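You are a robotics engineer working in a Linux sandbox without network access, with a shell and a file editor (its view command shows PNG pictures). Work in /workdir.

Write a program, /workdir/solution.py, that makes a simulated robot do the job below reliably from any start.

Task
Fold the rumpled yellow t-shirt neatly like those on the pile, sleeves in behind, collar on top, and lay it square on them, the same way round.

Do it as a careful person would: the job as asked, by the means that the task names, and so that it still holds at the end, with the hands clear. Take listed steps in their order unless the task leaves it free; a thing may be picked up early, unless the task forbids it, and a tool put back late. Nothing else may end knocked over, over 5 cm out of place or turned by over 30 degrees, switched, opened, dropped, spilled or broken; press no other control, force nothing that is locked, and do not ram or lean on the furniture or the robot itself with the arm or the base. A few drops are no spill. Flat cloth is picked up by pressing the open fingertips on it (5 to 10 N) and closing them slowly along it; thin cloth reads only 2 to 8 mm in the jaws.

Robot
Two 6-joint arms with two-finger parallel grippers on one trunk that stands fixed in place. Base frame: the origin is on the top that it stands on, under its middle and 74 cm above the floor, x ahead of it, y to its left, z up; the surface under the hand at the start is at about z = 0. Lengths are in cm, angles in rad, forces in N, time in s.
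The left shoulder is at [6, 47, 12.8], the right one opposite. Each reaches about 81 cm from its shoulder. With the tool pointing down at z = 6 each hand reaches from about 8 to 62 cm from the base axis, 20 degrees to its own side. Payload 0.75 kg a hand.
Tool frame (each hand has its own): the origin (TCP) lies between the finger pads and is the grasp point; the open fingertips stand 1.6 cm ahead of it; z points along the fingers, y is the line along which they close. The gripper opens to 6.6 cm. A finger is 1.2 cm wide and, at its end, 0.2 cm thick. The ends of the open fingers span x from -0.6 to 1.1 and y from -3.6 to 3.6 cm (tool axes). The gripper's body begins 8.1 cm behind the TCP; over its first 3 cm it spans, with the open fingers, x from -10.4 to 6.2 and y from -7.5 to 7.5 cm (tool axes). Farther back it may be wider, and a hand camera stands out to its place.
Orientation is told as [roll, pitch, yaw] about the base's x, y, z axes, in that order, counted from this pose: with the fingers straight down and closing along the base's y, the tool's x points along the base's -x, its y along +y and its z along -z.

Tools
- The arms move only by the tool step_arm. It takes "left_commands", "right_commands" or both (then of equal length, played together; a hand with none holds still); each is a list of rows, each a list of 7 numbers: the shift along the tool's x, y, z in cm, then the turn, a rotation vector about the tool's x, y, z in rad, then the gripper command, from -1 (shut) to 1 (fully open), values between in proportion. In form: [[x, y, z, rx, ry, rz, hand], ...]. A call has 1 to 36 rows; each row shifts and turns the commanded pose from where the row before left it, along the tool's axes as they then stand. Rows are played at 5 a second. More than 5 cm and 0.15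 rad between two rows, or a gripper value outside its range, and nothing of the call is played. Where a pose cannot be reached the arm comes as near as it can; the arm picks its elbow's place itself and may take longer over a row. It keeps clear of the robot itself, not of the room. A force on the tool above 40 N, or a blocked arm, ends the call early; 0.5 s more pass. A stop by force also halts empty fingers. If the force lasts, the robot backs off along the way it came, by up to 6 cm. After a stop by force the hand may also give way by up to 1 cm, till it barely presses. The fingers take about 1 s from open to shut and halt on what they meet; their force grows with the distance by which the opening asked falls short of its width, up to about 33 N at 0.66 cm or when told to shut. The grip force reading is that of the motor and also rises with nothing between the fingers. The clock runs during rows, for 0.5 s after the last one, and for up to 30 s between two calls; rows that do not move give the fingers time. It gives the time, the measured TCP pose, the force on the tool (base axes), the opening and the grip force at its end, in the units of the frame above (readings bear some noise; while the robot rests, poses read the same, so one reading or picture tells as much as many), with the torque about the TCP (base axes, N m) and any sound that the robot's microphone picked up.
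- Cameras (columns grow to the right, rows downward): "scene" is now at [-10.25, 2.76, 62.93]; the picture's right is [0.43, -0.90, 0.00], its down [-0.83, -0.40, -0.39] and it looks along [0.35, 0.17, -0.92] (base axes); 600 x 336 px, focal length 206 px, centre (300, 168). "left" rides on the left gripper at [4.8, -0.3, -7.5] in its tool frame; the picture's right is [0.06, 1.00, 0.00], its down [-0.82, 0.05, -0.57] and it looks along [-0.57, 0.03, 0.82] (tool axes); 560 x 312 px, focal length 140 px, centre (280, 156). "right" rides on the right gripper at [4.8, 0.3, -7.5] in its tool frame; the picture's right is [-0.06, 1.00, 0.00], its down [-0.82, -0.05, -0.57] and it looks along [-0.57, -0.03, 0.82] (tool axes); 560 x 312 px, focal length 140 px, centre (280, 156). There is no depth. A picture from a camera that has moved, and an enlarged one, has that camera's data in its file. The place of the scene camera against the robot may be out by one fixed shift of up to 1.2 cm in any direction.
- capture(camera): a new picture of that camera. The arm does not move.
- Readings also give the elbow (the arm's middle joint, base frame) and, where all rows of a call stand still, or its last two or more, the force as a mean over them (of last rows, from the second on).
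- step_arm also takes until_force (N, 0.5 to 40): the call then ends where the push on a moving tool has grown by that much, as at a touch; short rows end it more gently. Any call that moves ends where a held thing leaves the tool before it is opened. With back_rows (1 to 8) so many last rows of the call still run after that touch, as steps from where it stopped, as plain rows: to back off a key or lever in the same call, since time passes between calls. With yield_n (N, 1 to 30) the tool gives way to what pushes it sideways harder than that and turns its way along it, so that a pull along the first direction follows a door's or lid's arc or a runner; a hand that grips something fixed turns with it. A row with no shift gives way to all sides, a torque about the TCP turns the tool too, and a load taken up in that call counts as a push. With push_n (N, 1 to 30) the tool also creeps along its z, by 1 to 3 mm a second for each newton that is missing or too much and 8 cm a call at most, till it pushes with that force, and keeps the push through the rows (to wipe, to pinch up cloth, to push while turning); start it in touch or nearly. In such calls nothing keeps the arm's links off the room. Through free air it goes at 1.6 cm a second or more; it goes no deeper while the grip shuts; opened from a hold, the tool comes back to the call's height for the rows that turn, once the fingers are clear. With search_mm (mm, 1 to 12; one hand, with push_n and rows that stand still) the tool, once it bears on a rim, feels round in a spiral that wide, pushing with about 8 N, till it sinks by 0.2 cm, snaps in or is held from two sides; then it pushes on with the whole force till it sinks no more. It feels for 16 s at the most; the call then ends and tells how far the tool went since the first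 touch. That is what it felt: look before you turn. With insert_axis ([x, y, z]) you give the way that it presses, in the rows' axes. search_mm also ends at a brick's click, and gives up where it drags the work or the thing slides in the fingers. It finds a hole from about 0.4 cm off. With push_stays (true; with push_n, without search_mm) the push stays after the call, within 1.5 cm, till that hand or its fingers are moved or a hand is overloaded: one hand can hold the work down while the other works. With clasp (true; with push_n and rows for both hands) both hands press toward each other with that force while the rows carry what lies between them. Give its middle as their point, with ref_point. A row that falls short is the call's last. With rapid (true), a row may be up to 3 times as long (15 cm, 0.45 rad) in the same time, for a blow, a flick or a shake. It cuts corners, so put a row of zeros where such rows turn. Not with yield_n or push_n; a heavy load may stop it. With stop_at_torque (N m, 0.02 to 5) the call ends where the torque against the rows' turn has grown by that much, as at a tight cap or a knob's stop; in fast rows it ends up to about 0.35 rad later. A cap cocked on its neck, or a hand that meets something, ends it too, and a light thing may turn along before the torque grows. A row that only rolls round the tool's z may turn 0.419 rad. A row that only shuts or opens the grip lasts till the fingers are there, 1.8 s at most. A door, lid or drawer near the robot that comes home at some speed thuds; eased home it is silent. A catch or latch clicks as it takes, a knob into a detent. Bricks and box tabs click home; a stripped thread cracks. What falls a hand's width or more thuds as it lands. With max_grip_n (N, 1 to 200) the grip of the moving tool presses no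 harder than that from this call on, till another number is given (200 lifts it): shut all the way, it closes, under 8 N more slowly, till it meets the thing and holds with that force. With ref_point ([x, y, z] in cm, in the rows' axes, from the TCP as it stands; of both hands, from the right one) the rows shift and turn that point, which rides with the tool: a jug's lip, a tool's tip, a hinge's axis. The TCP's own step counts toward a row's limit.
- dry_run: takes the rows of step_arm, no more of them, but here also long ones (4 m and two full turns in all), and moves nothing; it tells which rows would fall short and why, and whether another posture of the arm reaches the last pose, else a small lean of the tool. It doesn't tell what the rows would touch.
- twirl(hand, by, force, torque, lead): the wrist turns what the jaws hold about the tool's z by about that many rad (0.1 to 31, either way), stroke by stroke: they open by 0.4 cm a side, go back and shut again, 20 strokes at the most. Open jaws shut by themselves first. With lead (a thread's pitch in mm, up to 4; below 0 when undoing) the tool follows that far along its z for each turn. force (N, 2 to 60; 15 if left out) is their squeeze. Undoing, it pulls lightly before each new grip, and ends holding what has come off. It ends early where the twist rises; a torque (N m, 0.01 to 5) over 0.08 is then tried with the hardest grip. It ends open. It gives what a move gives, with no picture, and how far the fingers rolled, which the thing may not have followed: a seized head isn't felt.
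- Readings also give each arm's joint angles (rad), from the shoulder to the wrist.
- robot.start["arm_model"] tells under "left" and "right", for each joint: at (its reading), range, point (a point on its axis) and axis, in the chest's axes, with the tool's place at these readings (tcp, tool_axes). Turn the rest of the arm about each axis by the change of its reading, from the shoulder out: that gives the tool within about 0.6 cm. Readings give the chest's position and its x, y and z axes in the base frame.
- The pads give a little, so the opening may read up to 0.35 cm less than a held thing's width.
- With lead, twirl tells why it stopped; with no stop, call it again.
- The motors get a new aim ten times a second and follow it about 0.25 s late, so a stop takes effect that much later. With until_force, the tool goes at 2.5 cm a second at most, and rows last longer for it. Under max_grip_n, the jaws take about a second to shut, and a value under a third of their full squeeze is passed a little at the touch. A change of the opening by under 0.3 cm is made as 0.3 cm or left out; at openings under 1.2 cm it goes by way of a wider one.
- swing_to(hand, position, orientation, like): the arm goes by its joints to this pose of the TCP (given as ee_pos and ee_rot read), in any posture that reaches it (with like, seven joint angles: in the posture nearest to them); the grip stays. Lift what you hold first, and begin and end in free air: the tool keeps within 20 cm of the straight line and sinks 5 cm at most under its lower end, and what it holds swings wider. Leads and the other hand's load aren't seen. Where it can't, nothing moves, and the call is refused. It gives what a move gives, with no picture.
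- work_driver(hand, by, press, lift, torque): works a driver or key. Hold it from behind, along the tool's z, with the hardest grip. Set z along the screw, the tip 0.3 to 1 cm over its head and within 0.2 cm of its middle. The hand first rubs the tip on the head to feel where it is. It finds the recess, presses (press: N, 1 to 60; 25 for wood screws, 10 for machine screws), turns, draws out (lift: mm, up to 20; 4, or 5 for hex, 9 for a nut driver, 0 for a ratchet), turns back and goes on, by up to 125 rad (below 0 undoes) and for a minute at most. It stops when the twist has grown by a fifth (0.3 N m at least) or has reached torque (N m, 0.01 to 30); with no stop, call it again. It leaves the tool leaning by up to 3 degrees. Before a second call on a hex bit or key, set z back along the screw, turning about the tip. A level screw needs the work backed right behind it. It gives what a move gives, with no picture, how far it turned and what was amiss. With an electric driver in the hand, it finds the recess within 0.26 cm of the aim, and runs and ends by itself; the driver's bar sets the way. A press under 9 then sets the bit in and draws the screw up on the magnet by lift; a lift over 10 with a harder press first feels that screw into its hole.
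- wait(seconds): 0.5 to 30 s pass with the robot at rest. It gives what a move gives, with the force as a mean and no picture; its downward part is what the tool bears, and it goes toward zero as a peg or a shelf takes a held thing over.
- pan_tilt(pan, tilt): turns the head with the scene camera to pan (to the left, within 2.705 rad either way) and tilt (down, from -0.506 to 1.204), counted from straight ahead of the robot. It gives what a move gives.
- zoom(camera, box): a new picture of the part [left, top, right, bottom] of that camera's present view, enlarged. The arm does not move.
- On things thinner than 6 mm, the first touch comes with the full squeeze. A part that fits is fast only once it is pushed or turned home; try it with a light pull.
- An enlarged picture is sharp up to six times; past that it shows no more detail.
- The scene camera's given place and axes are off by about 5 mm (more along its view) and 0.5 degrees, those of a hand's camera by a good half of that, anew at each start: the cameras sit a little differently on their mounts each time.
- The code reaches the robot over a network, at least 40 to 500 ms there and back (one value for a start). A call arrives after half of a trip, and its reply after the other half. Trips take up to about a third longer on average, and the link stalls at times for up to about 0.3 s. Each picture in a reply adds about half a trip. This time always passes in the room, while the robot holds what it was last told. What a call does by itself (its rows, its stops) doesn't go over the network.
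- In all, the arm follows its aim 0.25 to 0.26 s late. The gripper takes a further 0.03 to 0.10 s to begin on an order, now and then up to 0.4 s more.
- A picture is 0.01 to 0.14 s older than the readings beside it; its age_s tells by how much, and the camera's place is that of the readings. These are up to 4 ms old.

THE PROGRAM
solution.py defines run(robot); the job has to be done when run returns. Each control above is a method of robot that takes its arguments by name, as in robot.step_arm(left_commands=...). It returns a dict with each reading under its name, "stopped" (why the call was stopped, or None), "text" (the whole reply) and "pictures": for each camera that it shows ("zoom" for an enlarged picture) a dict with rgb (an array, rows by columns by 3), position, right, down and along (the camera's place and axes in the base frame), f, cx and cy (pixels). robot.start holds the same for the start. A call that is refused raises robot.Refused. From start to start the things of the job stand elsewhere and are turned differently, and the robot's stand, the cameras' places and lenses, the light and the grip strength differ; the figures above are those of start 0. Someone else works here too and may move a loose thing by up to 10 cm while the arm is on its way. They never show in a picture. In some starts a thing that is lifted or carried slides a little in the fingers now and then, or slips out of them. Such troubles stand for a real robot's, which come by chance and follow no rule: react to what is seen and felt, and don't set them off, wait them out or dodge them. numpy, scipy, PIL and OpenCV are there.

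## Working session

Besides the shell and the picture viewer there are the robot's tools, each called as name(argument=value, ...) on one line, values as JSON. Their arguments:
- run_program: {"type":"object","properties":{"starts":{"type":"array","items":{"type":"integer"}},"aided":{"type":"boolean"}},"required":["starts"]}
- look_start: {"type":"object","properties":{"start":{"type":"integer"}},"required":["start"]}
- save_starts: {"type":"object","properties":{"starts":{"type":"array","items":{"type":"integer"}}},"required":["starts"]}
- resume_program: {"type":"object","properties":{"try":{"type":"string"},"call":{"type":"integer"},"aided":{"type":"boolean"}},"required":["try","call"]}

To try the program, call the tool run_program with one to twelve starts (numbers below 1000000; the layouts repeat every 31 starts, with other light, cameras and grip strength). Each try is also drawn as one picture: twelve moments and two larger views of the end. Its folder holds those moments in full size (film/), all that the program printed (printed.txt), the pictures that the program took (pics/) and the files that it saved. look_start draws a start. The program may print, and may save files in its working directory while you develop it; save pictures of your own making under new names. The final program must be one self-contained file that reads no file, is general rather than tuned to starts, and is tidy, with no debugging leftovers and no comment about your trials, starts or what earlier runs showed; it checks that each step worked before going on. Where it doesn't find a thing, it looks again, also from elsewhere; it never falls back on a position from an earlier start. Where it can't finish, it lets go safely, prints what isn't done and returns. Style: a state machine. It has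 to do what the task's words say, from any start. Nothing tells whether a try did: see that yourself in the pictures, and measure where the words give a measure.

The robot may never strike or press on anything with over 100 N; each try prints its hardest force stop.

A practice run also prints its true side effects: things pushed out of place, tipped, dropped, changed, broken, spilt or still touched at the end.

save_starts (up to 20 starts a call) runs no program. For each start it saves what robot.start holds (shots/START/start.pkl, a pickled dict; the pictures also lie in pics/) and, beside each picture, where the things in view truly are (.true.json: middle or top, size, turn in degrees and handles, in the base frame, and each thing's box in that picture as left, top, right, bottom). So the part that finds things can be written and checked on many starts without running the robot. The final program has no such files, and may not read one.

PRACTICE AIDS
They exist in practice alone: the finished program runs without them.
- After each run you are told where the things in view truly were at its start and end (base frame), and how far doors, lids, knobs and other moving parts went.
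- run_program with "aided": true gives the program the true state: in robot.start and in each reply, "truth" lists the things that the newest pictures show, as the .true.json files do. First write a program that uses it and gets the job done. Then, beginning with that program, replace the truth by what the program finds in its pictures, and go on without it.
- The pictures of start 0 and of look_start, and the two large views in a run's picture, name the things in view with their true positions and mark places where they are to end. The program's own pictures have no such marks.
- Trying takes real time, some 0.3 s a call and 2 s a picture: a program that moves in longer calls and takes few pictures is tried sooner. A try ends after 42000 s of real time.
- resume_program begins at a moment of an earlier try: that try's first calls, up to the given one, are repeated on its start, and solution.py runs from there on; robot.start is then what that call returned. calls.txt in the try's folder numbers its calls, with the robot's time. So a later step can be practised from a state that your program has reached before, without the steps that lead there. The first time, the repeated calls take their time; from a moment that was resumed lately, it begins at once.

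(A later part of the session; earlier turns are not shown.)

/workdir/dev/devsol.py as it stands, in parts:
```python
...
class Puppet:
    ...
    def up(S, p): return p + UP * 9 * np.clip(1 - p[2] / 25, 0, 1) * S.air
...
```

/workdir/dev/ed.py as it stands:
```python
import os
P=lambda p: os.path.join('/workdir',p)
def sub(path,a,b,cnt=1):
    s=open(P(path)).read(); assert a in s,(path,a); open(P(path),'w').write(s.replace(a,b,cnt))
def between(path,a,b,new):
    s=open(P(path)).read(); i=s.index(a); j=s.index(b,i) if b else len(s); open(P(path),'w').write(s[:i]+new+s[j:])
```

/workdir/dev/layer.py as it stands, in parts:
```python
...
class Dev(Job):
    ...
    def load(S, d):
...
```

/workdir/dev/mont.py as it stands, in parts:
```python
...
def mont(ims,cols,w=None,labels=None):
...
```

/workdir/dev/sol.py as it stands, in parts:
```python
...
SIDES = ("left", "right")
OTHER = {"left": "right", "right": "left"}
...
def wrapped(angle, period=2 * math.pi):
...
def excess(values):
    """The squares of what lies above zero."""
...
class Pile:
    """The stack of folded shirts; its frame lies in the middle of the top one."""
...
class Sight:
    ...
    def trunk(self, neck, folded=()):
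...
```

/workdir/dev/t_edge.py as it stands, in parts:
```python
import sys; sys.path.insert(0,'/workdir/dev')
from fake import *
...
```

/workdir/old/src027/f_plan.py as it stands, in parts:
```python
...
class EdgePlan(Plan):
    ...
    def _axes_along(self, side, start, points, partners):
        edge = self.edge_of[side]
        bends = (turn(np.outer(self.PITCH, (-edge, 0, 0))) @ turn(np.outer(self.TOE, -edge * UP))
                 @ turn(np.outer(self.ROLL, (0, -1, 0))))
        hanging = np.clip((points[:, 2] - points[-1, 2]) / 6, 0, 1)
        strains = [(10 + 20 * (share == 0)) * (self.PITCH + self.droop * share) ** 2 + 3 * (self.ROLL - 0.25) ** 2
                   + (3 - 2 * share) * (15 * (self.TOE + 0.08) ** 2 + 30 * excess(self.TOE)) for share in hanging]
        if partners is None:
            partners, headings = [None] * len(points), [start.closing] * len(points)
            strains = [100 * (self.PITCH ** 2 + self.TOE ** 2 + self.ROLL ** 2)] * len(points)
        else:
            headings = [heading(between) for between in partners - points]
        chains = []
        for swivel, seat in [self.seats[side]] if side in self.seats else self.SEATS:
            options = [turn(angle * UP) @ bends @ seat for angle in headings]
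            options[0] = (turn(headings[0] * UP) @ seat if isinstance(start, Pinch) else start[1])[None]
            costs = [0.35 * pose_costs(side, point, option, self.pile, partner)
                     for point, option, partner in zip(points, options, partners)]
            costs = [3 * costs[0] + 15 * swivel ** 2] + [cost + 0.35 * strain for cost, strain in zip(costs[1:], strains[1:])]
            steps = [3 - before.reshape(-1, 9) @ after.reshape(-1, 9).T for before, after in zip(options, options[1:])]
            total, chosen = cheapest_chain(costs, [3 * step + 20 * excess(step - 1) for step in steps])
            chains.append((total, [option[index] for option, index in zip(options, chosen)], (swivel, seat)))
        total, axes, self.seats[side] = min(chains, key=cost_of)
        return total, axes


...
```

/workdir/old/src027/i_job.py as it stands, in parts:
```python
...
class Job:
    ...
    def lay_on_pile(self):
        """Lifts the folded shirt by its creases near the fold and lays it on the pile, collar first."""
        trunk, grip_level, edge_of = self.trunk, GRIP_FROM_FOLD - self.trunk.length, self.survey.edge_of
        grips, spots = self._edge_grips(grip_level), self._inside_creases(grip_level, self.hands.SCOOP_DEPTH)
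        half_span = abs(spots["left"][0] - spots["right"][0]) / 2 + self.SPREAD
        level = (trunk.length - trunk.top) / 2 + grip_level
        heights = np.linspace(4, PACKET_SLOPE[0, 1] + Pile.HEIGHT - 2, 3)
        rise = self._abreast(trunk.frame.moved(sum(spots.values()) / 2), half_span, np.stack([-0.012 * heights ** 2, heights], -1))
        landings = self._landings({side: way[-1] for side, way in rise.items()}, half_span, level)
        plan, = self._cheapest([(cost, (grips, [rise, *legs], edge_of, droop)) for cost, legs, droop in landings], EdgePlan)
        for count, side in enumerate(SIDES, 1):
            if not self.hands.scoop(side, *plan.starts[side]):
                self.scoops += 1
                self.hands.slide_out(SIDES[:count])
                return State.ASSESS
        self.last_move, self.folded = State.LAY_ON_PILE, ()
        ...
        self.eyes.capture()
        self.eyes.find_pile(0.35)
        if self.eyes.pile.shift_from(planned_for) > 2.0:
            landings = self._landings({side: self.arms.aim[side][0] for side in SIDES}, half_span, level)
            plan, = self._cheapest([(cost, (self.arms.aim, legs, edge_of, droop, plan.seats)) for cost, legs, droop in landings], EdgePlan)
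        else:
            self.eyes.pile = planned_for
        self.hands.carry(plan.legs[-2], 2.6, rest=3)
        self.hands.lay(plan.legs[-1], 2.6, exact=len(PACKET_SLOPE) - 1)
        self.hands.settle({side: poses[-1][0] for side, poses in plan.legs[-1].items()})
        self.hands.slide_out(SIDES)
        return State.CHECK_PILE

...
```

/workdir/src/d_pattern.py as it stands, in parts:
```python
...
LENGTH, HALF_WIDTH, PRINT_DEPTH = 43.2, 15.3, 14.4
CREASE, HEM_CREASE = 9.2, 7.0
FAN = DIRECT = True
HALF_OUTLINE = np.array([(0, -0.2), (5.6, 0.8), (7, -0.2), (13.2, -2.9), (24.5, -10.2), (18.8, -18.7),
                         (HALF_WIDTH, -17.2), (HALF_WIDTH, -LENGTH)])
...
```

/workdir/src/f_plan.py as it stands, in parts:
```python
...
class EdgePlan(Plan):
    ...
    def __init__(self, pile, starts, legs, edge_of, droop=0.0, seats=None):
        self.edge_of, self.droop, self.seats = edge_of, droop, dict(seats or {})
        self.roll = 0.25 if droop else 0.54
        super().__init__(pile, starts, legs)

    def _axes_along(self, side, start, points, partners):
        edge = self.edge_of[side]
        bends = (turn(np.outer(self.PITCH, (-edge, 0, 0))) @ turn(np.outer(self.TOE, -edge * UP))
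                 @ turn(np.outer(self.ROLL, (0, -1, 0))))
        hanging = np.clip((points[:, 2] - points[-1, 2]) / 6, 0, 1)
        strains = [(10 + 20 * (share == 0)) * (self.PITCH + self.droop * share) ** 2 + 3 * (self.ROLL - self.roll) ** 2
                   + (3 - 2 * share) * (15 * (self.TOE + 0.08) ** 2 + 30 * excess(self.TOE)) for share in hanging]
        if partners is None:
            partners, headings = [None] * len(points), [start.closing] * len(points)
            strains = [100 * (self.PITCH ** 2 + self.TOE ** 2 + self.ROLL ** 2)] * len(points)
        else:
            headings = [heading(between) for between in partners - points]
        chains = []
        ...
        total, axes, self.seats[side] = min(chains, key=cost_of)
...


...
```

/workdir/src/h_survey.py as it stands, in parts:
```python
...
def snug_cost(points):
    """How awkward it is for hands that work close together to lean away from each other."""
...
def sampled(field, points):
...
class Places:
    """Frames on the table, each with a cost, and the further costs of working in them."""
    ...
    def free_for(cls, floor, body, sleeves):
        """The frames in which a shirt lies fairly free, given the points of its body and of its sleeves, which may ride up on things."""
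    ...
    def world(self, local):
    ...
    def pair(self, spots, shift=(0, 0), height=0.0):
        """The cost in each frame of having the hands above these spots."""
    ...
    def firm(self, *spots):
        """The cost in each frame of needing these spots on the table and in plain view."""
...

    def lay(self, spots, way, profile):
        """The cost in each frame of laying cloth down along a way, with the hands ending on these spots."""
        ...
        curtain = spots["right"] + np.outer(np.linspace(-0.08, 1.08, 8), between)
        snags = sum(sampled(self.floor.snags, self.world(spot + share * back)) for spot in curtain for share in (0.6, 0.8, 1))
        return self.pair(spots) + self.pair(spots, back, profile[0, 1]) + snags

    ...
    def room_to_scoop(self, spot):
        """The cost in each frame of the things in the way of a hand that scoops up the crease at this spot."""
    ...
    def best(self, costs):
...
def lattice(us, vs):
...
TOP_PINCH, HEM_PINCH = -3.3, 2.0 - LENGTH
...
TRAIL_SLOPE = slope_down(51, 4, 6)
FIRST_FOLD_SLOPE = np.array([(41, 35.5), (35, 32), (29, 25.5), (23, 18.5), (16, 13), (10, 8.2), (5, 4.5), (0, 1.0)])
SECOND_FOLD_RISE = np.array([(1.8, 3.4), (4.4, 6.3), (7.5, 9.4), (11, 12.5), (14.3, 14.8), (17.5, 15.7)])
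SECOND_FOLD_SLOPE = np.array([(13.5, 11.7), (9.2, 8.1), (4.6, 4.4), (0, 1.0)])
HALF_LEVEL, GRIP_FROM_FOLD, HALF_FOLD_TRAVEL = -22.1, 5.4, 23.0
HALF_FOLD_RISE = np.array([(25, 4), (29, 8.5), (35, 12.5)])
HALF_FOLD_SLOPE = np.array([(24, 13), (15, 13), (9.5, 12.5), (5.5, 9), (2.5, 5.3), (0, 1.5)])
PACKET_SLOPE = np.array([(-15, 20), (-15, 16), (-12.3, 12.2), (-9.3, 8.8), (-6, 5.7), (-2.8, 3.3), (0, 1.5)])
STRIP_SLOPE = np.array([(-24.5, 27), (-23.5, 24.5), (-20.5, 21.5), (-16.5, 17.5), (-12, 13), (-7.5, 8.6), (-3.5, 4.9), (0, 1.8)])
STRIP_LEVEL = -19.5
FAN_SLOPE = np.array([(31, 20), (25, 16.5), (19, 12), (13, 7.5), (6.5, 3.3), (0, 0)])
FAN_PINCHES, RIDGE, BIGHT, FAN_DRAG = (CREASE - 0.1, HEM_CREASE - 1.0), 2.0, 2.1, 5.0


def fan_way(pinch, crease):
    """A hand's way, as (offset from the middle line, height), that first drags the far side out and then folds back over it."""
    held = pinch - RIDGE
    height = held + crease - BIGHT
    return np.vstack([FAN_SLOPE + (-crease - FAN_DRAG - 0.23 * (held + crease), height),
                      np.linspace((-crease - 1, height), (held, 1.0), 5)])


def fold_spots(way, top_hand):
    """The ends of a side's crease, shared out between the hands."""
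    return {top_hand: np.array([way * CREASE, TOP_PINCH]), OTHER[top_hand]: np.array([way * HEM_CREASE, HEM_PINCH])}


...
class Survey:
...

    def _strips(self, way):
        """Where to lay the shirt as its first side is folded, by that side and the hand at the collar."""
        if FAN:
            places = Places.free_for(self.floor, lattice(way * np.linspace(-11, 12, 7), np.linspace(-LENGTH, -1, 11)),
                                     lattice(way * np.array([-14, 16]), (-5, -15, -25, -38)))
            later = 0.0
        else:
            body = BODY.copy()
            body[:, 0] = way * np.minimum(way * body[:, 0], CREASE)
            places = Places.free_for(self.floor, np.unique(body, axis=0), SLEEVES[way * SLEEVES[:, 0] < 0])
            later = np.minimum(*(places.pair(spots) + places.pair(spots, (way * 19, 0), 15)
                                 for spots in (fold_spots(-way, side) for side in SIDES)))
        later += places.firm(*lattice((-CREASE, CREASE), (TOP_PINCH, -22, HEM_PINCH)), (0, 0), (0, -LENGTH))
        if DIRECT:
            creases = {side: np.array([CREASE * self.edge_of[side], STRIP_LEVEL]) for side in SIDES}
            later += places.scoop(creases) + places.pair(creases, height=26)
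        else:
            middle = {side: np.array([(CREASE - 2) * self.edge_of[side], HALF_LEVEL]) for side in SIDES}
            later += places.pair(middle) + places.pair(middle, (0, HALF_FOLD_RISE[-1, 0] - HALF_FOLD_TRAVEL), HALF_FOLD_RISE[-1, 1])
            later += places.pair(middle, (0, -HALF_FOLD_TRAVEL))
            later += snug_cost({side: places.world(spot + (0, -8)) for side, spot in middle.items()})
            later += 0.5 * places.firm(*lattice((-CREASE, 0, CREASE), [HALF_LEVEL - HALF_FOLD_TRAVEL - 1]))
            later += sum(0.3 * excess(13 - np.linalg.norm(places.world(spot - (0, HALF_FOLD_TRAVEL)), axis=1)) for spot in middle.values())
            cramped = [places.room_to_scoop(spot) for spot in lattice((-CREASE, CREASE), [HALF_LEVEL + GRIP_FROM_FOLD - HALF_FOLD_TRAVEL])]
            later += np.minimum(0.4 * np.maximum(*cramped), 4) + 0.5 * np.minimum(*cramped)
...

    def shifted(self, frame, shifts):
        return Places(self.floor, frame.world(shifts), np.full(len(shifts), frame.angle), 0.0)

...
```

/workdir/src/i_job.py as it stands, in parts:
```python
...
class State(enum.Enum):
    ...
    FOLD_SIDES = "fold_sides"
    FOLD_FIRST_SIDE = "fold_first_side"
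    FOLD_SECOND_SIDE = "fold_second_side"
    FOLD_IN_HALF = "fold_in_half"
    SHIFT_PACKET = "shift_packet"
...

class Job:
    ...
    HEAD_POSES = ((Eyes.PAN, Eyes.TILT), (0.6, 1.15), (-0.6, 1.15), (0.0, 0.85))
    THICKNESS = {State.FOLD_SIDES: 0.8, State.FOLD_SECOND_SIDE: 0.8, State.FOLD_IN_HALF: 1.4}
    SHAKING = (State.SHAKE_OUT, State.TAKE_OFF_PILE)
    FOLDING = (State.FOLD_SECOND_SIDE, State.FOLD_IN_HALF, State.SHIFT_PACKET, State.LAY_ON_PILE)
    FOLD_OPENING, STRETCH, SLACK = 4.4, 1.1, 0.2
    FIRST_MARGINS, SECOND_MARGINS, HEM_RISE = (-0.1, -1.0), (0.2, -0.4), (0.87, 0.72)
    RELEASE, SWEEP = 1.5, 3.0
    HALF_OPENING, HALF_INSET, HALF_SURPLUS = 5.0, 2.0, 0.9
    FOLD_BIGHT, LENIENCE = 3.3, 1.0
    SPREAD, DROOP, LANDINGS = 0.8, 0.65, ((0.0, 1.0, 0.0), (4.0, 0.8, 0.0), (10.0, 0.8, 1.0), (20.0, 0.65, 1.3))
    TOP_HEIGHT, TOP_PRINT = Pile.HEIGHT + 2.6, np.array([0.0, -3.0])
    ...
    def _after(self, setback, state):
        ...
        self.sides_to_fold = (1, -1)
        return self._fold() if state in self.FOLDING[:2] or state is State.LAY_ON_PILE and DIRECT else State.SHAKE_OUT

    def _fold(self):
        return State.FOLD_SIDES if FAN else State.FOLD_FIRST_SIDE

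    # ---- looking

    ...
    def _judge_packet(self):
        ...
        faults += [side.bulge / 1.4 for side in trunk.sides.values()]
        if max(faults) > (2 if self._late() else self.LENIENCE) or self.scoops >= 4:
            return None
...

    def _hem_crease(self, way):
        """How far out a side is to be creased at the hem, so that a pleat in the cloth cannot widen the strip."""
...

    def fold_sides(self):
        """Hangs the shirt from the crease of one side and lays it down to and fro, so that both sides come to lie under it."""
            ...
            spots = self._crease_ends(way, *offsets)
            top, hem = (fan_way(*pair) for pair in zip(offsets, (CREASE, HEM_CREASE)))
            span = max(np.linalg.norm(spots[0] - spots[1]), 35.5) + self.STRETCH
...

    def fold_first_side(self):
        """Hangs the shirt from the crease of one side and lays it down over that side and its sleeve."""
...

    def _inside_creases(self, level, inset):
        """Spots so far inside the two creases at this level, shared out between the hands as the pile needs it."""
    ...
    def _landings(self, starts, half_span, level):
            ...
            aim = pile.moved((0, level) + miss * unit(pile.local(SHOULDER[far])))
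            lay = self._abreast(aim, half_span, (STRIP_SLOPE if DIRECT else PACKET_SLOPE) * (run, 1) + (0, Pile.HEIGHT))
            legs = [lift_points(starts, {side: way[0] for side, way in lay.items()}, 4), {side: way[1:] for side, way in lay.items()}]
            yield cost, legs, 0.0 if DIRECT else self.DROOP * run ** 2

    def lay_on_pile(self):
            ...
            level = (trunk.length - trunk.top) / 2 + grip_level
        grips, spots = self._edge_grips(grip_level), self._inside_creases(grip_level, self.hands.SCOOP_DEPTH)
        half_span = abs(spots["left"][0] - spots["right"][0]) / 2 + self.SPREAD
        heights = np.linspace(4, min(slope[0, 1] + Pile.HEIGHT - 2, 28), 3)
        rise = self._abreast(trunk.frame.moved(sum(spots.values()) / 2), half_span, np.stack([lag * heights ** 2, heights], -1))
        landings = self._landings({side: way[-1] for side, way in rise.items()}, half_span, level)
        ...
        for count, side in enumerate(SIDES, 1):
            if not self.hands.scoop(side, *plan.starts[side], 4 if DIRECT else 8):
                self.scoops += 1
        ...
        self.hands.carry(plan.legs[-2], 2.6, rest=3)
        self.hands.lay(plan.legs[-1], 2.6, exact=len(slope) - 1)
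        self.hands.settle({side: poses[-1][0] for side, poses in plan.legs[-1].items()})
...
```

```bash
cd /workdir; cat > /tmp/e1.py <<'EOF'
import sys; sys.path.insert(0,'/workdir/dev')
from ed import *
J='src/i_job.py'; H='src/h_survey.py'; D='src/d_pattern.py'; F='src/f_plan.py'; B='src/b_motion.py'
sub(D,"CREASE, HEM_CREASE = 9.2, 7.0\nFAN = DIRECT = True\n","CREASE, HEM_CREASE = 9.1, 7.5\n")
sub(F,"        self.roll = 0.25 if droop else 0.54\n","")
sub(F,"(self.ROLL - self.roll)","(self.ROLL - 0.25)")
between(H,"FIRST_FOLD_SLOPE =","HALF_LEVEL,","")
between(H,"STRIP_SLOPE =","def fold_spots",'''FAN_SLOPE = np.array([(31, 20), (25, 16.5), (19, 12), (13, 7.5), (6.5, 3.3), (0, 0)])
FAN_PINCHES, FAN_CREASES = (CREASE + 0.55, HEM_CREASE - 0.2), (CREASE + 1.2, HEM_CREASE + 1.3)
RIDGE, BIGHT, FAN_DRAG = 2.0, 2.1, 5.0


def fan_way(pinch, crease):
    """A hand's way, as (offset from the middle line, height), that first drags the far side out and then folds back over it."""
    held = pinch - RIDGE
    height = held + crease - BIGHT
    return np.vstack([FAN_SLOPE + (-crease - FAN_DRAG - 0.23 * (held + crease), height),
                      np.linspace((-crease - 1, height), (held, 1.0), 5)])


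''')
between(H,"    def _strips(self, way):","    def shifted(self",'''    def _strips(self, way):
        """Where to lay the shirt as its sides are folded, by the side that is pinched and the hand at the collar."""
        places = Places.free_for(self.floor, lattice(way * np.linspace(-11, 12, 7), np.linspace(-LENGTH, -1, 11)),
                                 lattice(way * np.array([-14, 16]), (-5, -15, -25, -38)))
        costs = places.firm(*lattice((-CREASE, CREASE), (TOP_PINCH, -22, HEM_PINCH)), (0, 0), (0, -LENGTH))
        costs += places.snags(*lattice(way * np.array([-13, 10, 15]), np.linspace(-LENGTH - 1, 0, 8)))
        costs += self._halving(places) + 0.3 * wrapped(places.angles - self.pile.frame.angle) ** 2
        top, hem = map(fan_way, FAN_PINCHES, FAN_CREASES)
        return {(way, side): places.best(costs + sum(
            places.pair({side: (way * top[k, 0], TOP_PINCH), OTHER[side]: (way * hem[k, 0], HEM_PINCH)}, height=(top[k, 1] + hem[k, 1]) / 2)
            for k in (0, len(FAN_SLOPE) - 1, -1))) for side in SIDES}

    def _halving(self, places):
        """The cost in each frame of folding a strip in half and scooping it up."""
        middle = {side: np.array([(CREASE - 2) * self.edge_of[side], HALF_LEVEL]) for side in SIDES}
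        costs = places.pair(middle) + places.pair(middle, (0, -HALF_FOLD_TRAVEL))
        costs += places.pair(middle, (0, HALF_FOLD_RISE[-1, 0] - HALF_FOLD_TRAVEL), HALF_FOLD_RISE[-1, 1])
        costs += snug_cost({side: places.world(spot + (0, -8)) for side, spot in middle.items()})
        costs += 0.5 * places.firm(*lattice((-CREASE, 0, CREASE), [HALF_LEVEL - HALF_FOLD_TRAVEL - 1]))
        costs += sum(0.3 * excess(13 - np.linalg.norm(places.world(spot - (0, HALF_FOLD_TRAVEL)), axis=1)) for spot in middle.values())
        cramped = [places.room_to_scoop(spot) for spot in lattice((-CREASE, CREASE), [HALF_LEVEL + GRIP_FROM_FOLD - HALF_FOLD_TRAVEL])]
        return costs + np.minimum(0.4 * np.maximum(*cramped), 4) + 0.5 * np.minimum(*cramped)

''')
sub(H,'''    def lay(self, spots, way, profile):''','''    def snags(self, *spots):
        """The cost in each frame of having cloth swing past these spots."""
        return sum(sampled(self.floor.snags, self.world(spot)) for spot in spots)

    def lay(self, spots, way, profile):''')
sub(H,"        snags = sum(sampled(self.floor.snags, self.world(spot + share * back)) for spot in curtain for share in (0.6, 0.8, 1))\n","        snags = self.snags(*(spot + share * back for spot in curtain for share in (0.6, 0.8, 1)))\n")

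sub(J,'''    FOLD_FIRST_SIDE = "fold_first_side"
    FOLD_SECOND_SIDE = "fold_second_side"
''','')
sub(J,"State.FOLD_SECOND_SIDE: 0.8, ","")
sub(J,"FOLDING = (State.FOLD_SECOND_SIDE, State","FOLDING = (State")
sub(J,"FOLD_OPENING, STRETCH, SLACK = 4.4, 1.1, 0.2\n    FIRST_MARGINS, SECOND_MARGINS, HEM_RISE = (-0.1, -1.0), (0.2, -0.4), (0.87, 0.72)\n","FOLD_OPENING, STRETCH = 4.4, 1.1\n")
sub(J,"    FOLD_BIGHT, LENIENCE = 3.3, 1.0\n","")
between(J,"        return self._fold() if state in","    # ---- looking","        return State.FOLD_SIDES if state is State.FOLD_IN_HALF else State.SHAKE_OUT\n\n")
sub(J,"return self._fold()","return State.FOLD_SIDES",9)
between(J,"    def fold_first_side","    def _inside_creases","")
between(J,"    def _hem_crease","    def fold_sides","")
sub(J,"(fan_way(*pair) for pair in zip(offsets, (CREASE, HEM_CREASE)))","map(fan_way, offsets, FAN_CREASES)")
sub(J,"(STRIP_SLOPE if DIRECT else PACKET_SLOPE)","PACKET_SLOPE")
sub(J,"0.0 if DIRECT else self.DROOP","self.DROOP")
between(J,"        if DIRECT:\n            upper","        grips, spots =",'''        grip_level = GRIP_FROM_FOLD - trunk.length
        level = (trunk.length - trunk.top) / 2 + grip_level
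''')
sub(J,"heights = np.linspace(4, min(slope[0, 1] + Pile.HEIGHT - 2, 28), 3)","heights = np.linspace(4, PACKET_SLOPE[0, 1] + Pile.HEIGHT - 2, 3)")
sub(J,"lag * heights ** 2","-0.012 * heights ** 2")
sub(J,"4 if DIRECT else 8","8")
sub(J,"exact=len(slope) - 1","exact=len(PACKET_SLOPE) - 1")
sub(J,"else self.LENIENCE)","else 1)")
EOF
python /tmp/e1.py; grep -h "held thing left" runs/030_start*/log.txt | cut -c1-330 | head -4; for s in 36 45 60 55 35 57; do echo == $s; grep -E "look|END" runs/030_start$s/log.txt | cut -c1-260; done
```

```text
   TEXT 77 stopped in row 7 (left hand): the held thing left the tool; the commanded pose is now the measured one
lay_on_pile: a move was stopped: stopped in row 7 (left hand): the held thing left the tool; the commanded pose is now the measured one
   TEXT 102 stopped in row 2 (right hand): the held thing left the tool; the commanded pose is now the measured one
lay_on_pile: a move was stopped: stopped in row 2 (right hand): the held thing left the tool; the commanded pose is now the measured one
== 36
[12] 10s/28 look area 359 print 0 collar 0.29 hems [53.5]
[37] 55s/1152 look area 928 print 12 collar 0.15 hems [13.7, 16.4]
[53] 83s/1619 look area 1378 print 59 collar 0.20 hems [0.4, 12.0] | folded () len 42.3 top 1.6 hem(r 0.17 s -0.02) side-1(15.7..15.5 r 0.10 b 0.2) side1(15.3..15.5 r 0.09 b 0.2) print [  1.  -14.8] wr 3
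[71] 113s/2124 look area 601 print 59 | folded (1, -1) len 42.1 top 1.8 hem(r 0.03 s -0.04) side-1(9.0..6.4 r 0.29 b 0.5) side1(7.5..4.8 r 0.28 b 0.7) print [  0.4 -12.9] wr 0
[85] 137s/2628 look area 349 print 62 | folded (1, -1) len 21.2 top 1.6 hem(r 0.07 s 0.01) side-1(10.2..7.0 r 0.11 b 0.2) side1(7.1..3.9 r 0.14 b 0.4) print [  0.  -12.7] wr 0
   END pile [22.34, -22.12, 0.57] State.GIVE_UP False
== 45
[12] 13s/34 look area 361 print 0 collar 0.34 hems [51.7]
[36] 63s/1167 look area 874 print 2 collar 0.09 hems [16.5, 19.5]
[51] 94s/1703 look area 1331 print 61 collar 0.30 hems [0.4, 12.2] | folded () len 41.4 top 1.5 hem(r 0.14 s -0.01) side-1(16.9..15.4 r 0.06 b 0.1) side1(15.3..15.8 r 0.09 b 0.3) print [  0.1 -13.6] wr 1
[69] 127s/2335 look area 624 print 65 | folded (-1, 1) len 42.1 top 1.3 hem(r 0.04 s -0.03) side-1(9.0..6.5 r 0.36 b 1.3) side1(7.8..5.2 r 0.14 b 0.3) print [ -0.4 -13.3] wr 0
[83] 155s/2917 look area 363 print 70 | folded (-1, 1) len 21.9 top 1.4 hem(r 0.20 s 0.00) side-1(9.3..5.4 r 0.14 b 0.4) side1(8.6..4.6 r 0.06 b 0.1) print [ -0.1 -12.9] wr 0
[98] 179s/3429 look area 354 print 68 | folded (-1, 1) len 21.5 top 1.6 hem(r 0.15 s -0.02) side-1(9.5..4.5 r 0.29 b 1.1) side1(8.5..3.5 r 0.06 b 0.1) print [ -0.4 -12.8] wr 0
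   END pile [29.1, -24.58, 0.15] State.DONE [0.34, 0.02, 0.08, 0.48, 0.24]
== 60
[12] 16s/41 look area 358 print 0 collar 0.32 hems [51.6]
[37] 72s/1191 look area 922 print 10 collar 0.09 hems [14.6, 23.4]
[52] 106s/1767 look area 1332 print 59 collar 0.26 hems [0.7, 10.3] | folded () len 42.0 top 1.3 hem(r 0.09 s 0.05) side-1(16.8..15.0 r 0.12 b 0.2) side1(13.7..15.6 r 0.10 b 0.2) print [  0.4 -13.2] wr 1
[70] 143s/2424 look area 604 print 58 | folded (1, -1) len 41.8 top 3.0 hem(r 0.41 s 0.10) side-1(7.3..5.5 r 0.23 b 0.2) side1(8.8..7.0 r 0.23 b 0.6) print [ -0.1 -11.2] wr 0
[85] 175s/3063 look area 353 print 61 | folded (1, -1) len 22.3 top 1.9 hem(r 0.07 s -0.10) side-1(7.2..6.1 r 0.07 b 0.1) side1(8.8..7.7 r 0.20 b 0.5) print [ -0.2 -12.6] wr 0
   END pile [6.06, -21.99, 0.02] State.DONE [0.42, 0.34, 0.18, 0.44, 0.62]
== 55
[12] 12s/32 look area 370 print 0 collar 0.30 hems [55.5]
[36] 60s/1212 look area 965 print 18 collar 0.11 hems [9.2, 9.9]
[52] 91s/1711 look area 1379 print 59 collar 0.21 hems [0.5, 10.4] | folded () len 42.4 top 1.2 hem(r 0.06 s -0.03) side-1(15.9..15.5 r 0.05 b 0.1) side1(16.1..15.4 r 0.09 b 0.3) print [  0.1 -13.9] wr 3
[70] 124s/2295 look area 617 print 62 | folded (-1, 1) len 42.5 top 1.3 hem(r 0.04 s -0.02) side-1(8.3..6.3 r 0.47 b 1.4) side1(7.8..5.8 r 0.16 b 0.2) print [  0.4 -13.6] wr 0
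[84] 152s/2865 look area 341 print 67 | folded (-1, 1) len 21.5 top 1.0 hem(r 0.14 s 0.01) side-1(9.7..6.1 r 0.19 b 0.5) side1(7.3..3.7 r 0.09 b 0.2) print [ -0.4 -12.7] wr 0
[112] 197s/4501 look area 337 print 62 | folded (-1, 1) len 21.5 top 1.1 hem(r 0.09 s 0.01) side-1(9.7..5.1 r 0.13 b 0.5) side1(7.4..2.8 r 0.14 b 0.4) print [ -0.3 -12.6] wr 0
   END pile [13.45, -22.94, -0.03] State.DONE [0.39, 0.54, 0.02, 0.14, 0.04]
== 35
[12] 11s/29 look area 364 print 0 collar 0.34 hems [53.7]
[42] 65s/1199 look area 1010 print 22 collar 0.12 hems [13.0, 22.1]
[58] 94s/1712 look area 1387 print 59 collar 0.30 hems [0.4, 20.3] | folded () len 41.8 top 1.3 hem(r 0.16 s 0.06) side-1(16.9..15.3 r 0.05 b 0.1) side1(14.4..15.8 r 0.05 b 0.2) print [  0.7 -13.5] wr 0
[82] 135s/2536 look area 565 print 57 | folded (1, -1) len 41.7 top 2.2 hem(r 0.07 s 0.10) side-1(8.4..6.3 r 0.25 b 0.4) side1(6.8..4.8 r 0.31 b 1.2) print [  0.2 -11.9] wr 0
   END pile [23.2, -18.51, -0.35] State.DONE [0.64, 0.53, 0.39, 0.0, 0.17]
== 57
[12] 11s/30 look area 360 print 0 collar 0.31 hems [52.8]
[37] 58s/999 look area 966 print 19 collar 0.31 hems [13.4, 15.8]
[52] 88s/1583 look area 1258 print 58 collar 0.31 hems [3.8, 7.7] | folded () len 41.6 top 1.8 hem(r 0.45 s -0.01) side-1(12.8..15.8 r 0.28 b 0.2) side1(19.0..14.3 r 0.35 b 0.7) print [  0.5 -12.3] wr 7
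[70] 120s/2168 look area 617 print 58 | folded (1, -1) len 42.6 top 1.3 hem(r 0.08 s 0.07) side-1(7.5..5.3 r 0.25 b 0.4) side1(9.1..6.9 r 0.17 b 0.4) print [  0.6 -12.5] wr 0
[97] 161s/3044 look area 595 print 56 | folded (1, -1) len 41.7 top 1.3 hem(r 0.06 s 0.08) side-1(7.4..5.1 r 0.22 b 0.3) side1(9.2..7.0 r 0.46 b 0.4) print [  0.8 -12.4] wr 1
[120] 198s/4083 look area 594 print 57 | folded (1, -1) len 41.5 top 1.4 hem(r 0.07 s 0.07) side-1(7.1..4.8 r 0.19 b 0.3) side1(9.5..7.2 r 0.40 b 0.3) print [  0.9 -12.4] wr 2
   END pile [10.08, -20.89, 0.52] State.DONE [0.74, 0.31, 0.19, 0.38, 0.45]
```

```bash
cd /workdir; cat dev/sheet.py; ls runs/026_start34/*.png runs/027_start32/*.png runs/027_start49/*.png | tr '\n' ' '; ls shots | tr '\n' ' '; python - <<'EOF'
import cv2,numpy as np,glob
ims=[]
for s in (1,3,10,18,23,25):
    f=sorted(glob.glob(f'/workdir/runs/0[01]*_start{s}/pics/*_scene.png')); 
    import pickle
    g=glob.glob(f'/workdir/runs/006_start{s}/D.pkl')
    if g: im=pickle.load(open(g[0],'rb'))['scene']['rgb'][...,::-1].copy()
    else:
        f=sorted(glob.glob(sorted(glob.glob(f'/workdir/runs/01[2-9]_start{s}'))[-1]+'/pics/*_scene.png')); f=[x for x in f if int(x.split('/')[-1][:3])>=9][0]; im=cv2.imread(f)
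    cv2.putText(im,str(s),(5,20),0,.7,(0,0,255),2); ims.append(im[:,60:540])
cv2.imwrite('/workdir/view/a.png',np.vstack([np.hstack(ims[:3]),np.hstack(ims[3:])]))
EOF
```

```text
import sys,glob,cv2,numpy as np,re
sys.path.insert(0,'/workdir/dev')
from mont import mont
# sheet.py run starts(comma) regex cols width
run,starts,pat,cols,w=sys.argv[1],sys.argv[2].split(','),sys.argv[3],int(sys.argv[4]),int(sys.argv[5])
ims=[];lab=[]
for s in starts:
    for f in sorted(glob.glob(f'/workdir/runs/{run}_start{s}/d[0-9]*.png')):
        n=f.split('/')[-1][1:-4]
        if re.search(pat,n): im=cv2.imread(f); ims.append(cv2.resize(im,(w,w),interpolation=cv2.INTER_AREA)); lab.append(f'{s}:{n}')
cv2.imwrite('/workdir/view/a.png',mont(ims,cols,None,lab)); print(len(ims))
runs/026_start34/d01_look_shake_out.png runs/026_start34/d02_look_lay_by_hem.png runs/026_start34/d03_look_shake_out.png runs/026_start34/d04_look_lay_by_shoulders.png runs/026_start34/d05_look_give_up.png runs/026_start34/film.png runs/027_start32/d01_look_shake_out.png runs/027_start32/d02_look_shake_out.png runs/027_start32/d03_look_lay_by_hem.png runs/027_start32/d04_setback.png runs/027_start32/d05_look_shake_out.png runs/027_start32/d06_look_shake_out.png runs/027_start32/d07_look_give_up.png runs/027_start32/film.png runs/027_start49/d01_look_shake_out.png runs/027_start49/d02_look_lay_by_hem.png runs/027_start49/d03_setback.png runs/027_start49/d04_look_lay_by_hem.png runs/027_start49/d05_setback.png runs/027_start49/d06_look_shake_out.png runs/027_start49/d07_setback.png runs/027_start49/d08_setback.png runs/027_start49/film.png 0 1 10 11 12 13 14 15 16 17 18 19 2 20 21 22 23 24 25 26 27 28 29 3 30 4 5 6 7 8 9 
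```

View /workdir/view/a.png

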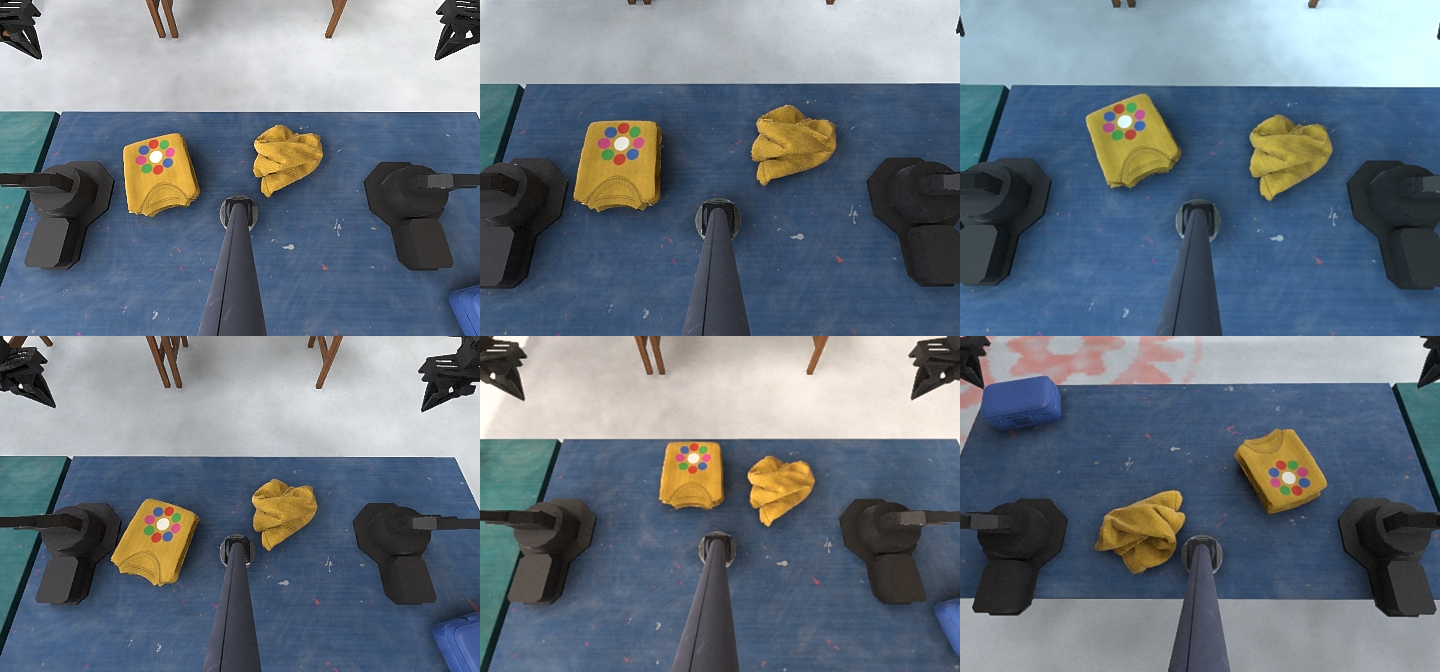

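```bash
cd /workdir; python - <<'EOF'
import sys,glob,cv2,numpy as np
sys.path.insert(0,'dev')
from mont import mont
ims=[];lab=[]
for r in ('026_start34','027_start32','027_start49'):
    for f in sorted(glob.glob(f'runs/{r}/d0[2-6]*.png')):
        ims.append(cv2.resize(cv2.imread(f),(260,260),interpolation=cv2.INTER_AREA)); lab.append(r[-2:]+':'+f.split('/')[-1][1:-4])
    if r[-2:]=='34': ims.append(ims[-1]*0); lab.append('')
cv2.imwrite('view/a.png',mont(ims,5,None,lab))
EOF
for r in 026_start34 027_start32 027_start49; do echo == $r; grep -vE "TEXT|truth|carry|cal " runs/$r/log.txt | cut -c1-210 | head -22; done
```

```text
== 026_start34
None
[0] 0s/0 CALIBRATE
   pile [13.1 23.3] 179 strips {'1l': (121.5, [21.0, -7.0], 90), '1r': (11.5, [19.0, -14.0], -112), '-1l': (84.9, [21.0, -6.0], 112), '-1r': (24.3, [23.0, -16.0], -105)}
[12] 11s/36 look area 359 print 0 collar 0.29 hems [40.6]
[12] 11s/36 SHAKE_OUT
   plan [57.3, 38.5] 0.6 ['right', ([27.0, -25.0], -60)] {'r': [(144, 20), (104, 84), (54, 12)]} 0.1s
     press r r=36 tilt=20 z3.0 F2>z0.5 F14>z0.5 F9 e[-0.1 -0.1] W0.48 11s
   plan [37.9, 63.2] 0.7 [([18.0, -9.0], -15)] {'r': [(54, 12), (39, 0), (39, 0)], 'l': [(-50, 35), (-95, 12), (-95, 12)]} 0.3s
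     press l r=65 tilt=35 z2.4 F2>z0.3 F9>z0.3 F11 e[0.9 0. ] W0.32 9s
[36] 57s/1594 look area 1081 print 0 collar 0.41 hems [2.1, 2.2]
[36] 57s/1594 LAY_BY_HEM
   plan [50.9, 228.1] 12.7 [([30.0, -11.0], -128)] {'l': [(-82, 50), (-108, 84), (-107, 12)], 'r': [(-2, 0), (3, 36), (3, 24)]} 0.3s
     press l r=74 tilt=50 z1.8 F4>z0.0 F5>z0.0 F6>z0.1 F8>z0.1 F12 e[1.4 0.4] W0.71 11s
     press r r=31 tilt=0 z3.2 F3>z0.3 F10>z0.3 F11>z0.3 F12>z0.3 F12 e[-0.  -0.2] W0.34 11s
[51] 84s/2115 look area 959 print 34 collar 0.29 hems [15.0, 38.7]
[51] 84s/2115 SHAKE_OUT
   plan [57.3, 38.5] 0.3 ['right', ([27.0, -25.0], -60)] {'r': [(57, 20), (57, 84), (47, 12)]} 0.1s
     press r r=27 tilt=20 z3.4 F2>z0.2 F8>z0.2 F9 e[-0.1  0.2] W0.38 8s
   plan [37.9, 63.2] 0.4 [([18.0, -9.0], -15)] {'r': [(47, 12), (39, 0), (39, 0)], 'l': [(-57, 15), (-94, 12), (-94, 12)]} 0.3s
     press l r=58 tilt=15 z2.6 F3>z0.2 F12>z0.2 F10 e[0.1 0. ] W0.42 9s
[75] 127s/2932 look area 911 print 0 collar 0.06 hems [6.3, 20.7]
[75] 127s/2932 LAY_BY_SHOULDERS
== 027_start32
None
[0] 0s/0 CALIBRATE
   pile [11.1 22. ] -164 strips {'1l': (133.1, [23.0, -7.0], 90), '1r': (16.2, [17.0, -14.0], -112), '-1l': (97.9, [19.0, -8.0], 105), '-1r': (28.4, [19.0, -14.0], -105)}
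[12] 11s/32 look area 350 print 0 collar 0.30 hems [46.5]
[12] 11s/32 SHAKE_OUT
   plan [92.3, 58.8] 0.7 ['right', ([24.0, -27.0], -68)] {'r': [(149, 25), (109, 84), (49, 12)]} 0.1s
     press r r=39 tilt=25 z3.2 F3>z0.2 F10>z0.2 F12 e[0.2 0.2] W0.68 10s
   plan [57.9, 95.2] 1.0 [([19.0, -8.0], -22)] {'r': [(49, 12), (37, 0), (37, 0)], 'l': [(-74, 45), (-95, 24), (-95, 24)]} 0.3s
     press l r=70 tilt=45 z2.2 F3>z1.4 F3>z0.8 F10>z0.7 F10 e[-0.9 -0.4] W0.47 10s
[38] 56s/1602 look area 872 print 0 collar 0.28 hems [4.3, 4.7]
[38] 56s/1602 SHAKE_OUT
   plan [92.3, 58.8] 0.5 ['right', ([24.0, -27.0], -68)] {'r': [(-11, 5), (19, 72), (29, 12)]} 0.1s
     press r r=29 tilt=5 z3.3 F3>z0.1 F4>z0.1 F12>z0.0 F15 e[-0.5 -1.4] W0.43 6s
   plan [57.9, 95.2] 0.5 [([19.0, -8.0], -22)] {'r': [(29, 12), (45, 0), (45, 0)], 'l': [(-75, 10), (-89, 12), (-89, 12)]} 0.3s
     press l r=57 tilt=10 z2.6 F4>z0.1 F7>z0.1 F12 e[-0.7 -0.4] W0.36 8s
[63] 98s/2844 look area 921 print 0 collar 0.43 hems [2.1, 6.2]
[63] 98s/2845 LAY_BY_HEM
   plan [44.9, 172.6] 6.5 [([26.0, -13.0], -128)] {'l': [(-109, 10), (-38, 96), (-38, 12)], 'r': [(71, 10), (92, 24), (92, 24)]} 0.3s
     press l r=46 tilt=10 z2.7 F3>z0.1 F7>z0.1 F11 e[0.  0.2] W0.43 8s
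     press r r=24 tilt=10 z3.0 F3>z0.4 F16>z0.4 F12 e[ 0.1 -0.1] W0.40 8s
     costs [0. 0. 0. 0. 0. 4. 9.]
   SETBACK [69] 112s/3330 l [  0.5 -23.5  40.1] w0.25 q[ 1.7  0.5  0.9 -0.6  0.2  1.5] | r [ 20.3 -40.4  42.3] w0.32 q[-1.  -0.8  1.7  1.1  2.2 -1.8]
== 027_start49
None
[0] 0s/0 CALIBRATE
   pile [ 3.4 23. ] 161 strips {'1l': (110.2, [23.0, -2.0], 75), '1r': (14.4, [17.0, -14.0], -112), '-1l': (46.4, [21.0, 2.0], 75), '-1r': (30.1, [19.0, -16.0], -105)}
[12] 13s/40 look area 350 print 0 collar 0.29 hems [43.3]
[12] 13s/40 SHAKE_OUT
   plan [80.4, 52.2] 0.8 ['right', ([22.0, -29.0], -68)] {'r': [(157, 35), (117, 72), (47, 12)]} 0.1s
     press r r=37 tilt=35 z2.8 F3>z0.7 F12>z0.7 F11 e[0.1 0.2] W0.66 12s
   plan [51.2, 73.7] 1.3 [([19.0, -8.0], -22)] {'r': [(47, 12), (36, 0), (36, 0)], 'l': [(-84, 50), (-95, 24), (-85, 24)]} 0.2s
     press l r=72 tilt=50 z2.1 F3>z-0.2 F7>z-0.3 F8 e[0.3 0. ] W0.28 12s
[37] 66s/1890 look area 860 print 0 collar 0.42 hems [2.7, 3.7]
[37] 66s/1890 LAY_BY_HEM
   plan [47.9, 210.7] 8.6 [([24.0, -7.0], -120)] {'l': [(-87, 50), (-100, 84), (-100, 12)], 'r': [(-7, 0), (20, 24), (20, 36)]} 0.2s
     press l r=73 tilt=50 z2.1 F4>z-0.1 F6>z-0.1 F9>z-0.3 F10 e[ 1.1 -0.2] W0.00>z0.1 F-5>z1.2 F-4>z1.3 F1>z-0.1 F5>z-0.1 F8>z-0.3 F8 e[ 1.3 -0.5] W0.03>z0.1 F-4>z1.0 F-4>z1.4 F2>z-0.1 F6>z-0.1 F8>z-0.3 F8 e[ 1
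     press r r=29 tilt=0 z3.1 F3>z0.3 F14>z0.3 F13>z0.3 F10 e[-0.2 -0.3] W0.55>z0.3 F10 e[-0.2 -0.3] W0.55>z0.3 F9 e[-0.2 -0.3] W0.55>z0.3 F9 e[-0.2 -0.3] W0.55>z0.3 F9 e[-0.2 -0.3] W0.55>z0.3 F9 e[-0.2 -0.3] W
   SETBACK [54] 97s/2747 l [ 10.3 -26.5  -0.3] w0.00 q[ 1.5  1.   0.9 -0.1  0.3  0.1] | r [ 30.9 -32.9   0.3] w0.55 q[ 0.5  0.   2.3 -0.   0.8  0.6]
lay_by_hem: the fingers did not catch the cloth
[55] 97s/2757 RECOVER
[64] 111s/3334 look area 855 print 0 collar 0.40 hems [1.7, 2.3]
[64] 111s/3334 LAY_BY_HEM
   plan [49.2, 215.6] 8.4 [([24.0, -7.0], -120)] {'l': [(-88, 50), (-100, 84), (-100, 12)], 'r': [(-8, 0), (20, 24), (20, 36)]} 0.2s
     press l r=73 tilt=50 z2.1 F3>z-0.1 F6>z-0.3 F9 e[ 1. -0.] W0.06 11s
     press r r=28 tilt=0 z2.9 F2>z0.3 F14>z0.3 F13 e[-0.2 -0.3] W0.42 11s
```

View /workdir/view/a.png

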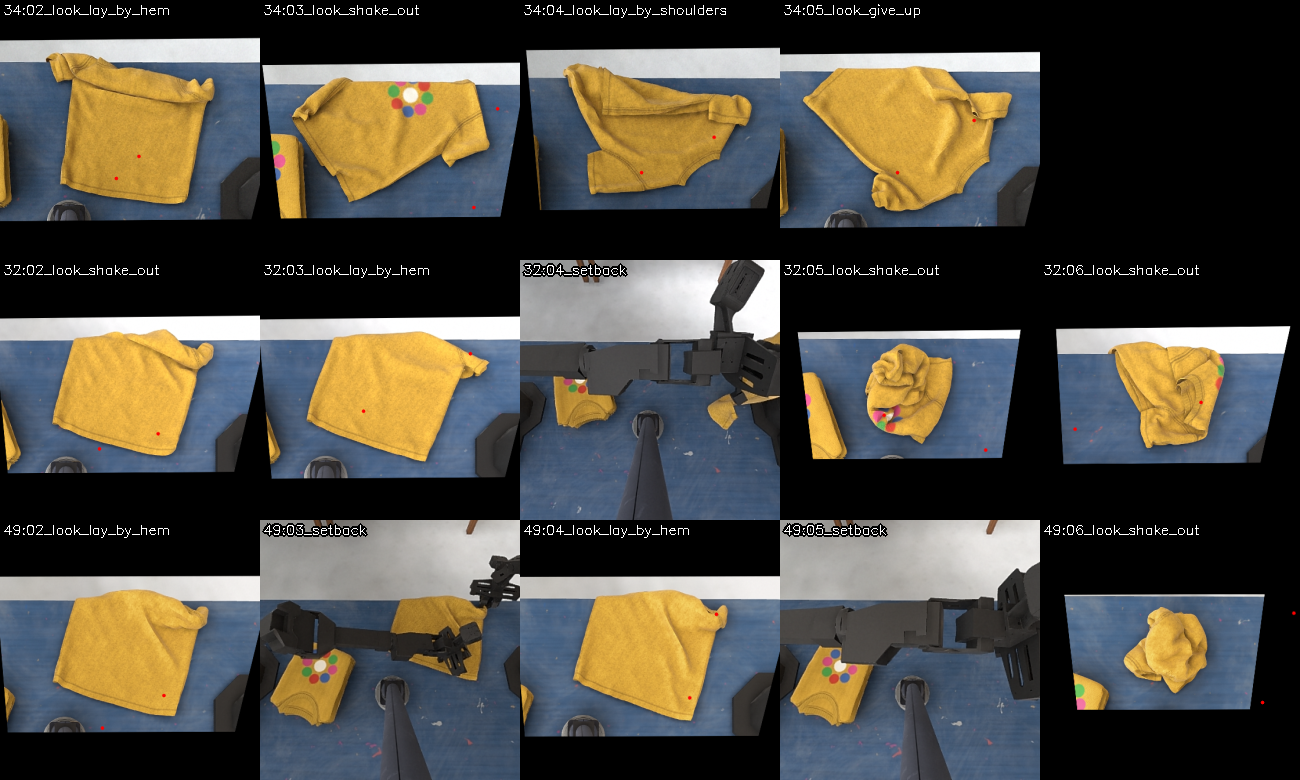

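```bash
cd /workdir; ls runs/027_start49/pics | grep png | head -14 | tr '\n' ' '; python - <<'EOF'
import sys,glob,cv2,numpy as np
sys.path.insert(0,'dev')
from mont import mont
ims=[];lab=[]
for r in ('026_start34','027_start32','027_start49','030_start36'):
    fs=[f for f in sorted(glob.glob(f'runs/{r}/pics/*_zoom.png')) if int(f.split('/')[-1][:3])>=11][:3]
    for f in fs:
        ims.append(cv2.resize(cv2.imread(f),(480,269),interpolation=cv2.INTER_AREA)); lab.append(r[-2:]+':'+f.split('/')[-1][:-4])
cv2.imwrite('view/a.png',mont(ims,3,None,lab))
EOF
```

```text
000_left.png 000_right.png 000_scene.png 003_scene.png 005_zoom.png 006_zoom.png 009_zoom.png 010_zoom.png 012_scene.png 013_zoom.png 026_scene.png 027_zoom.png 044_scene.png 045_zoom.png 
```

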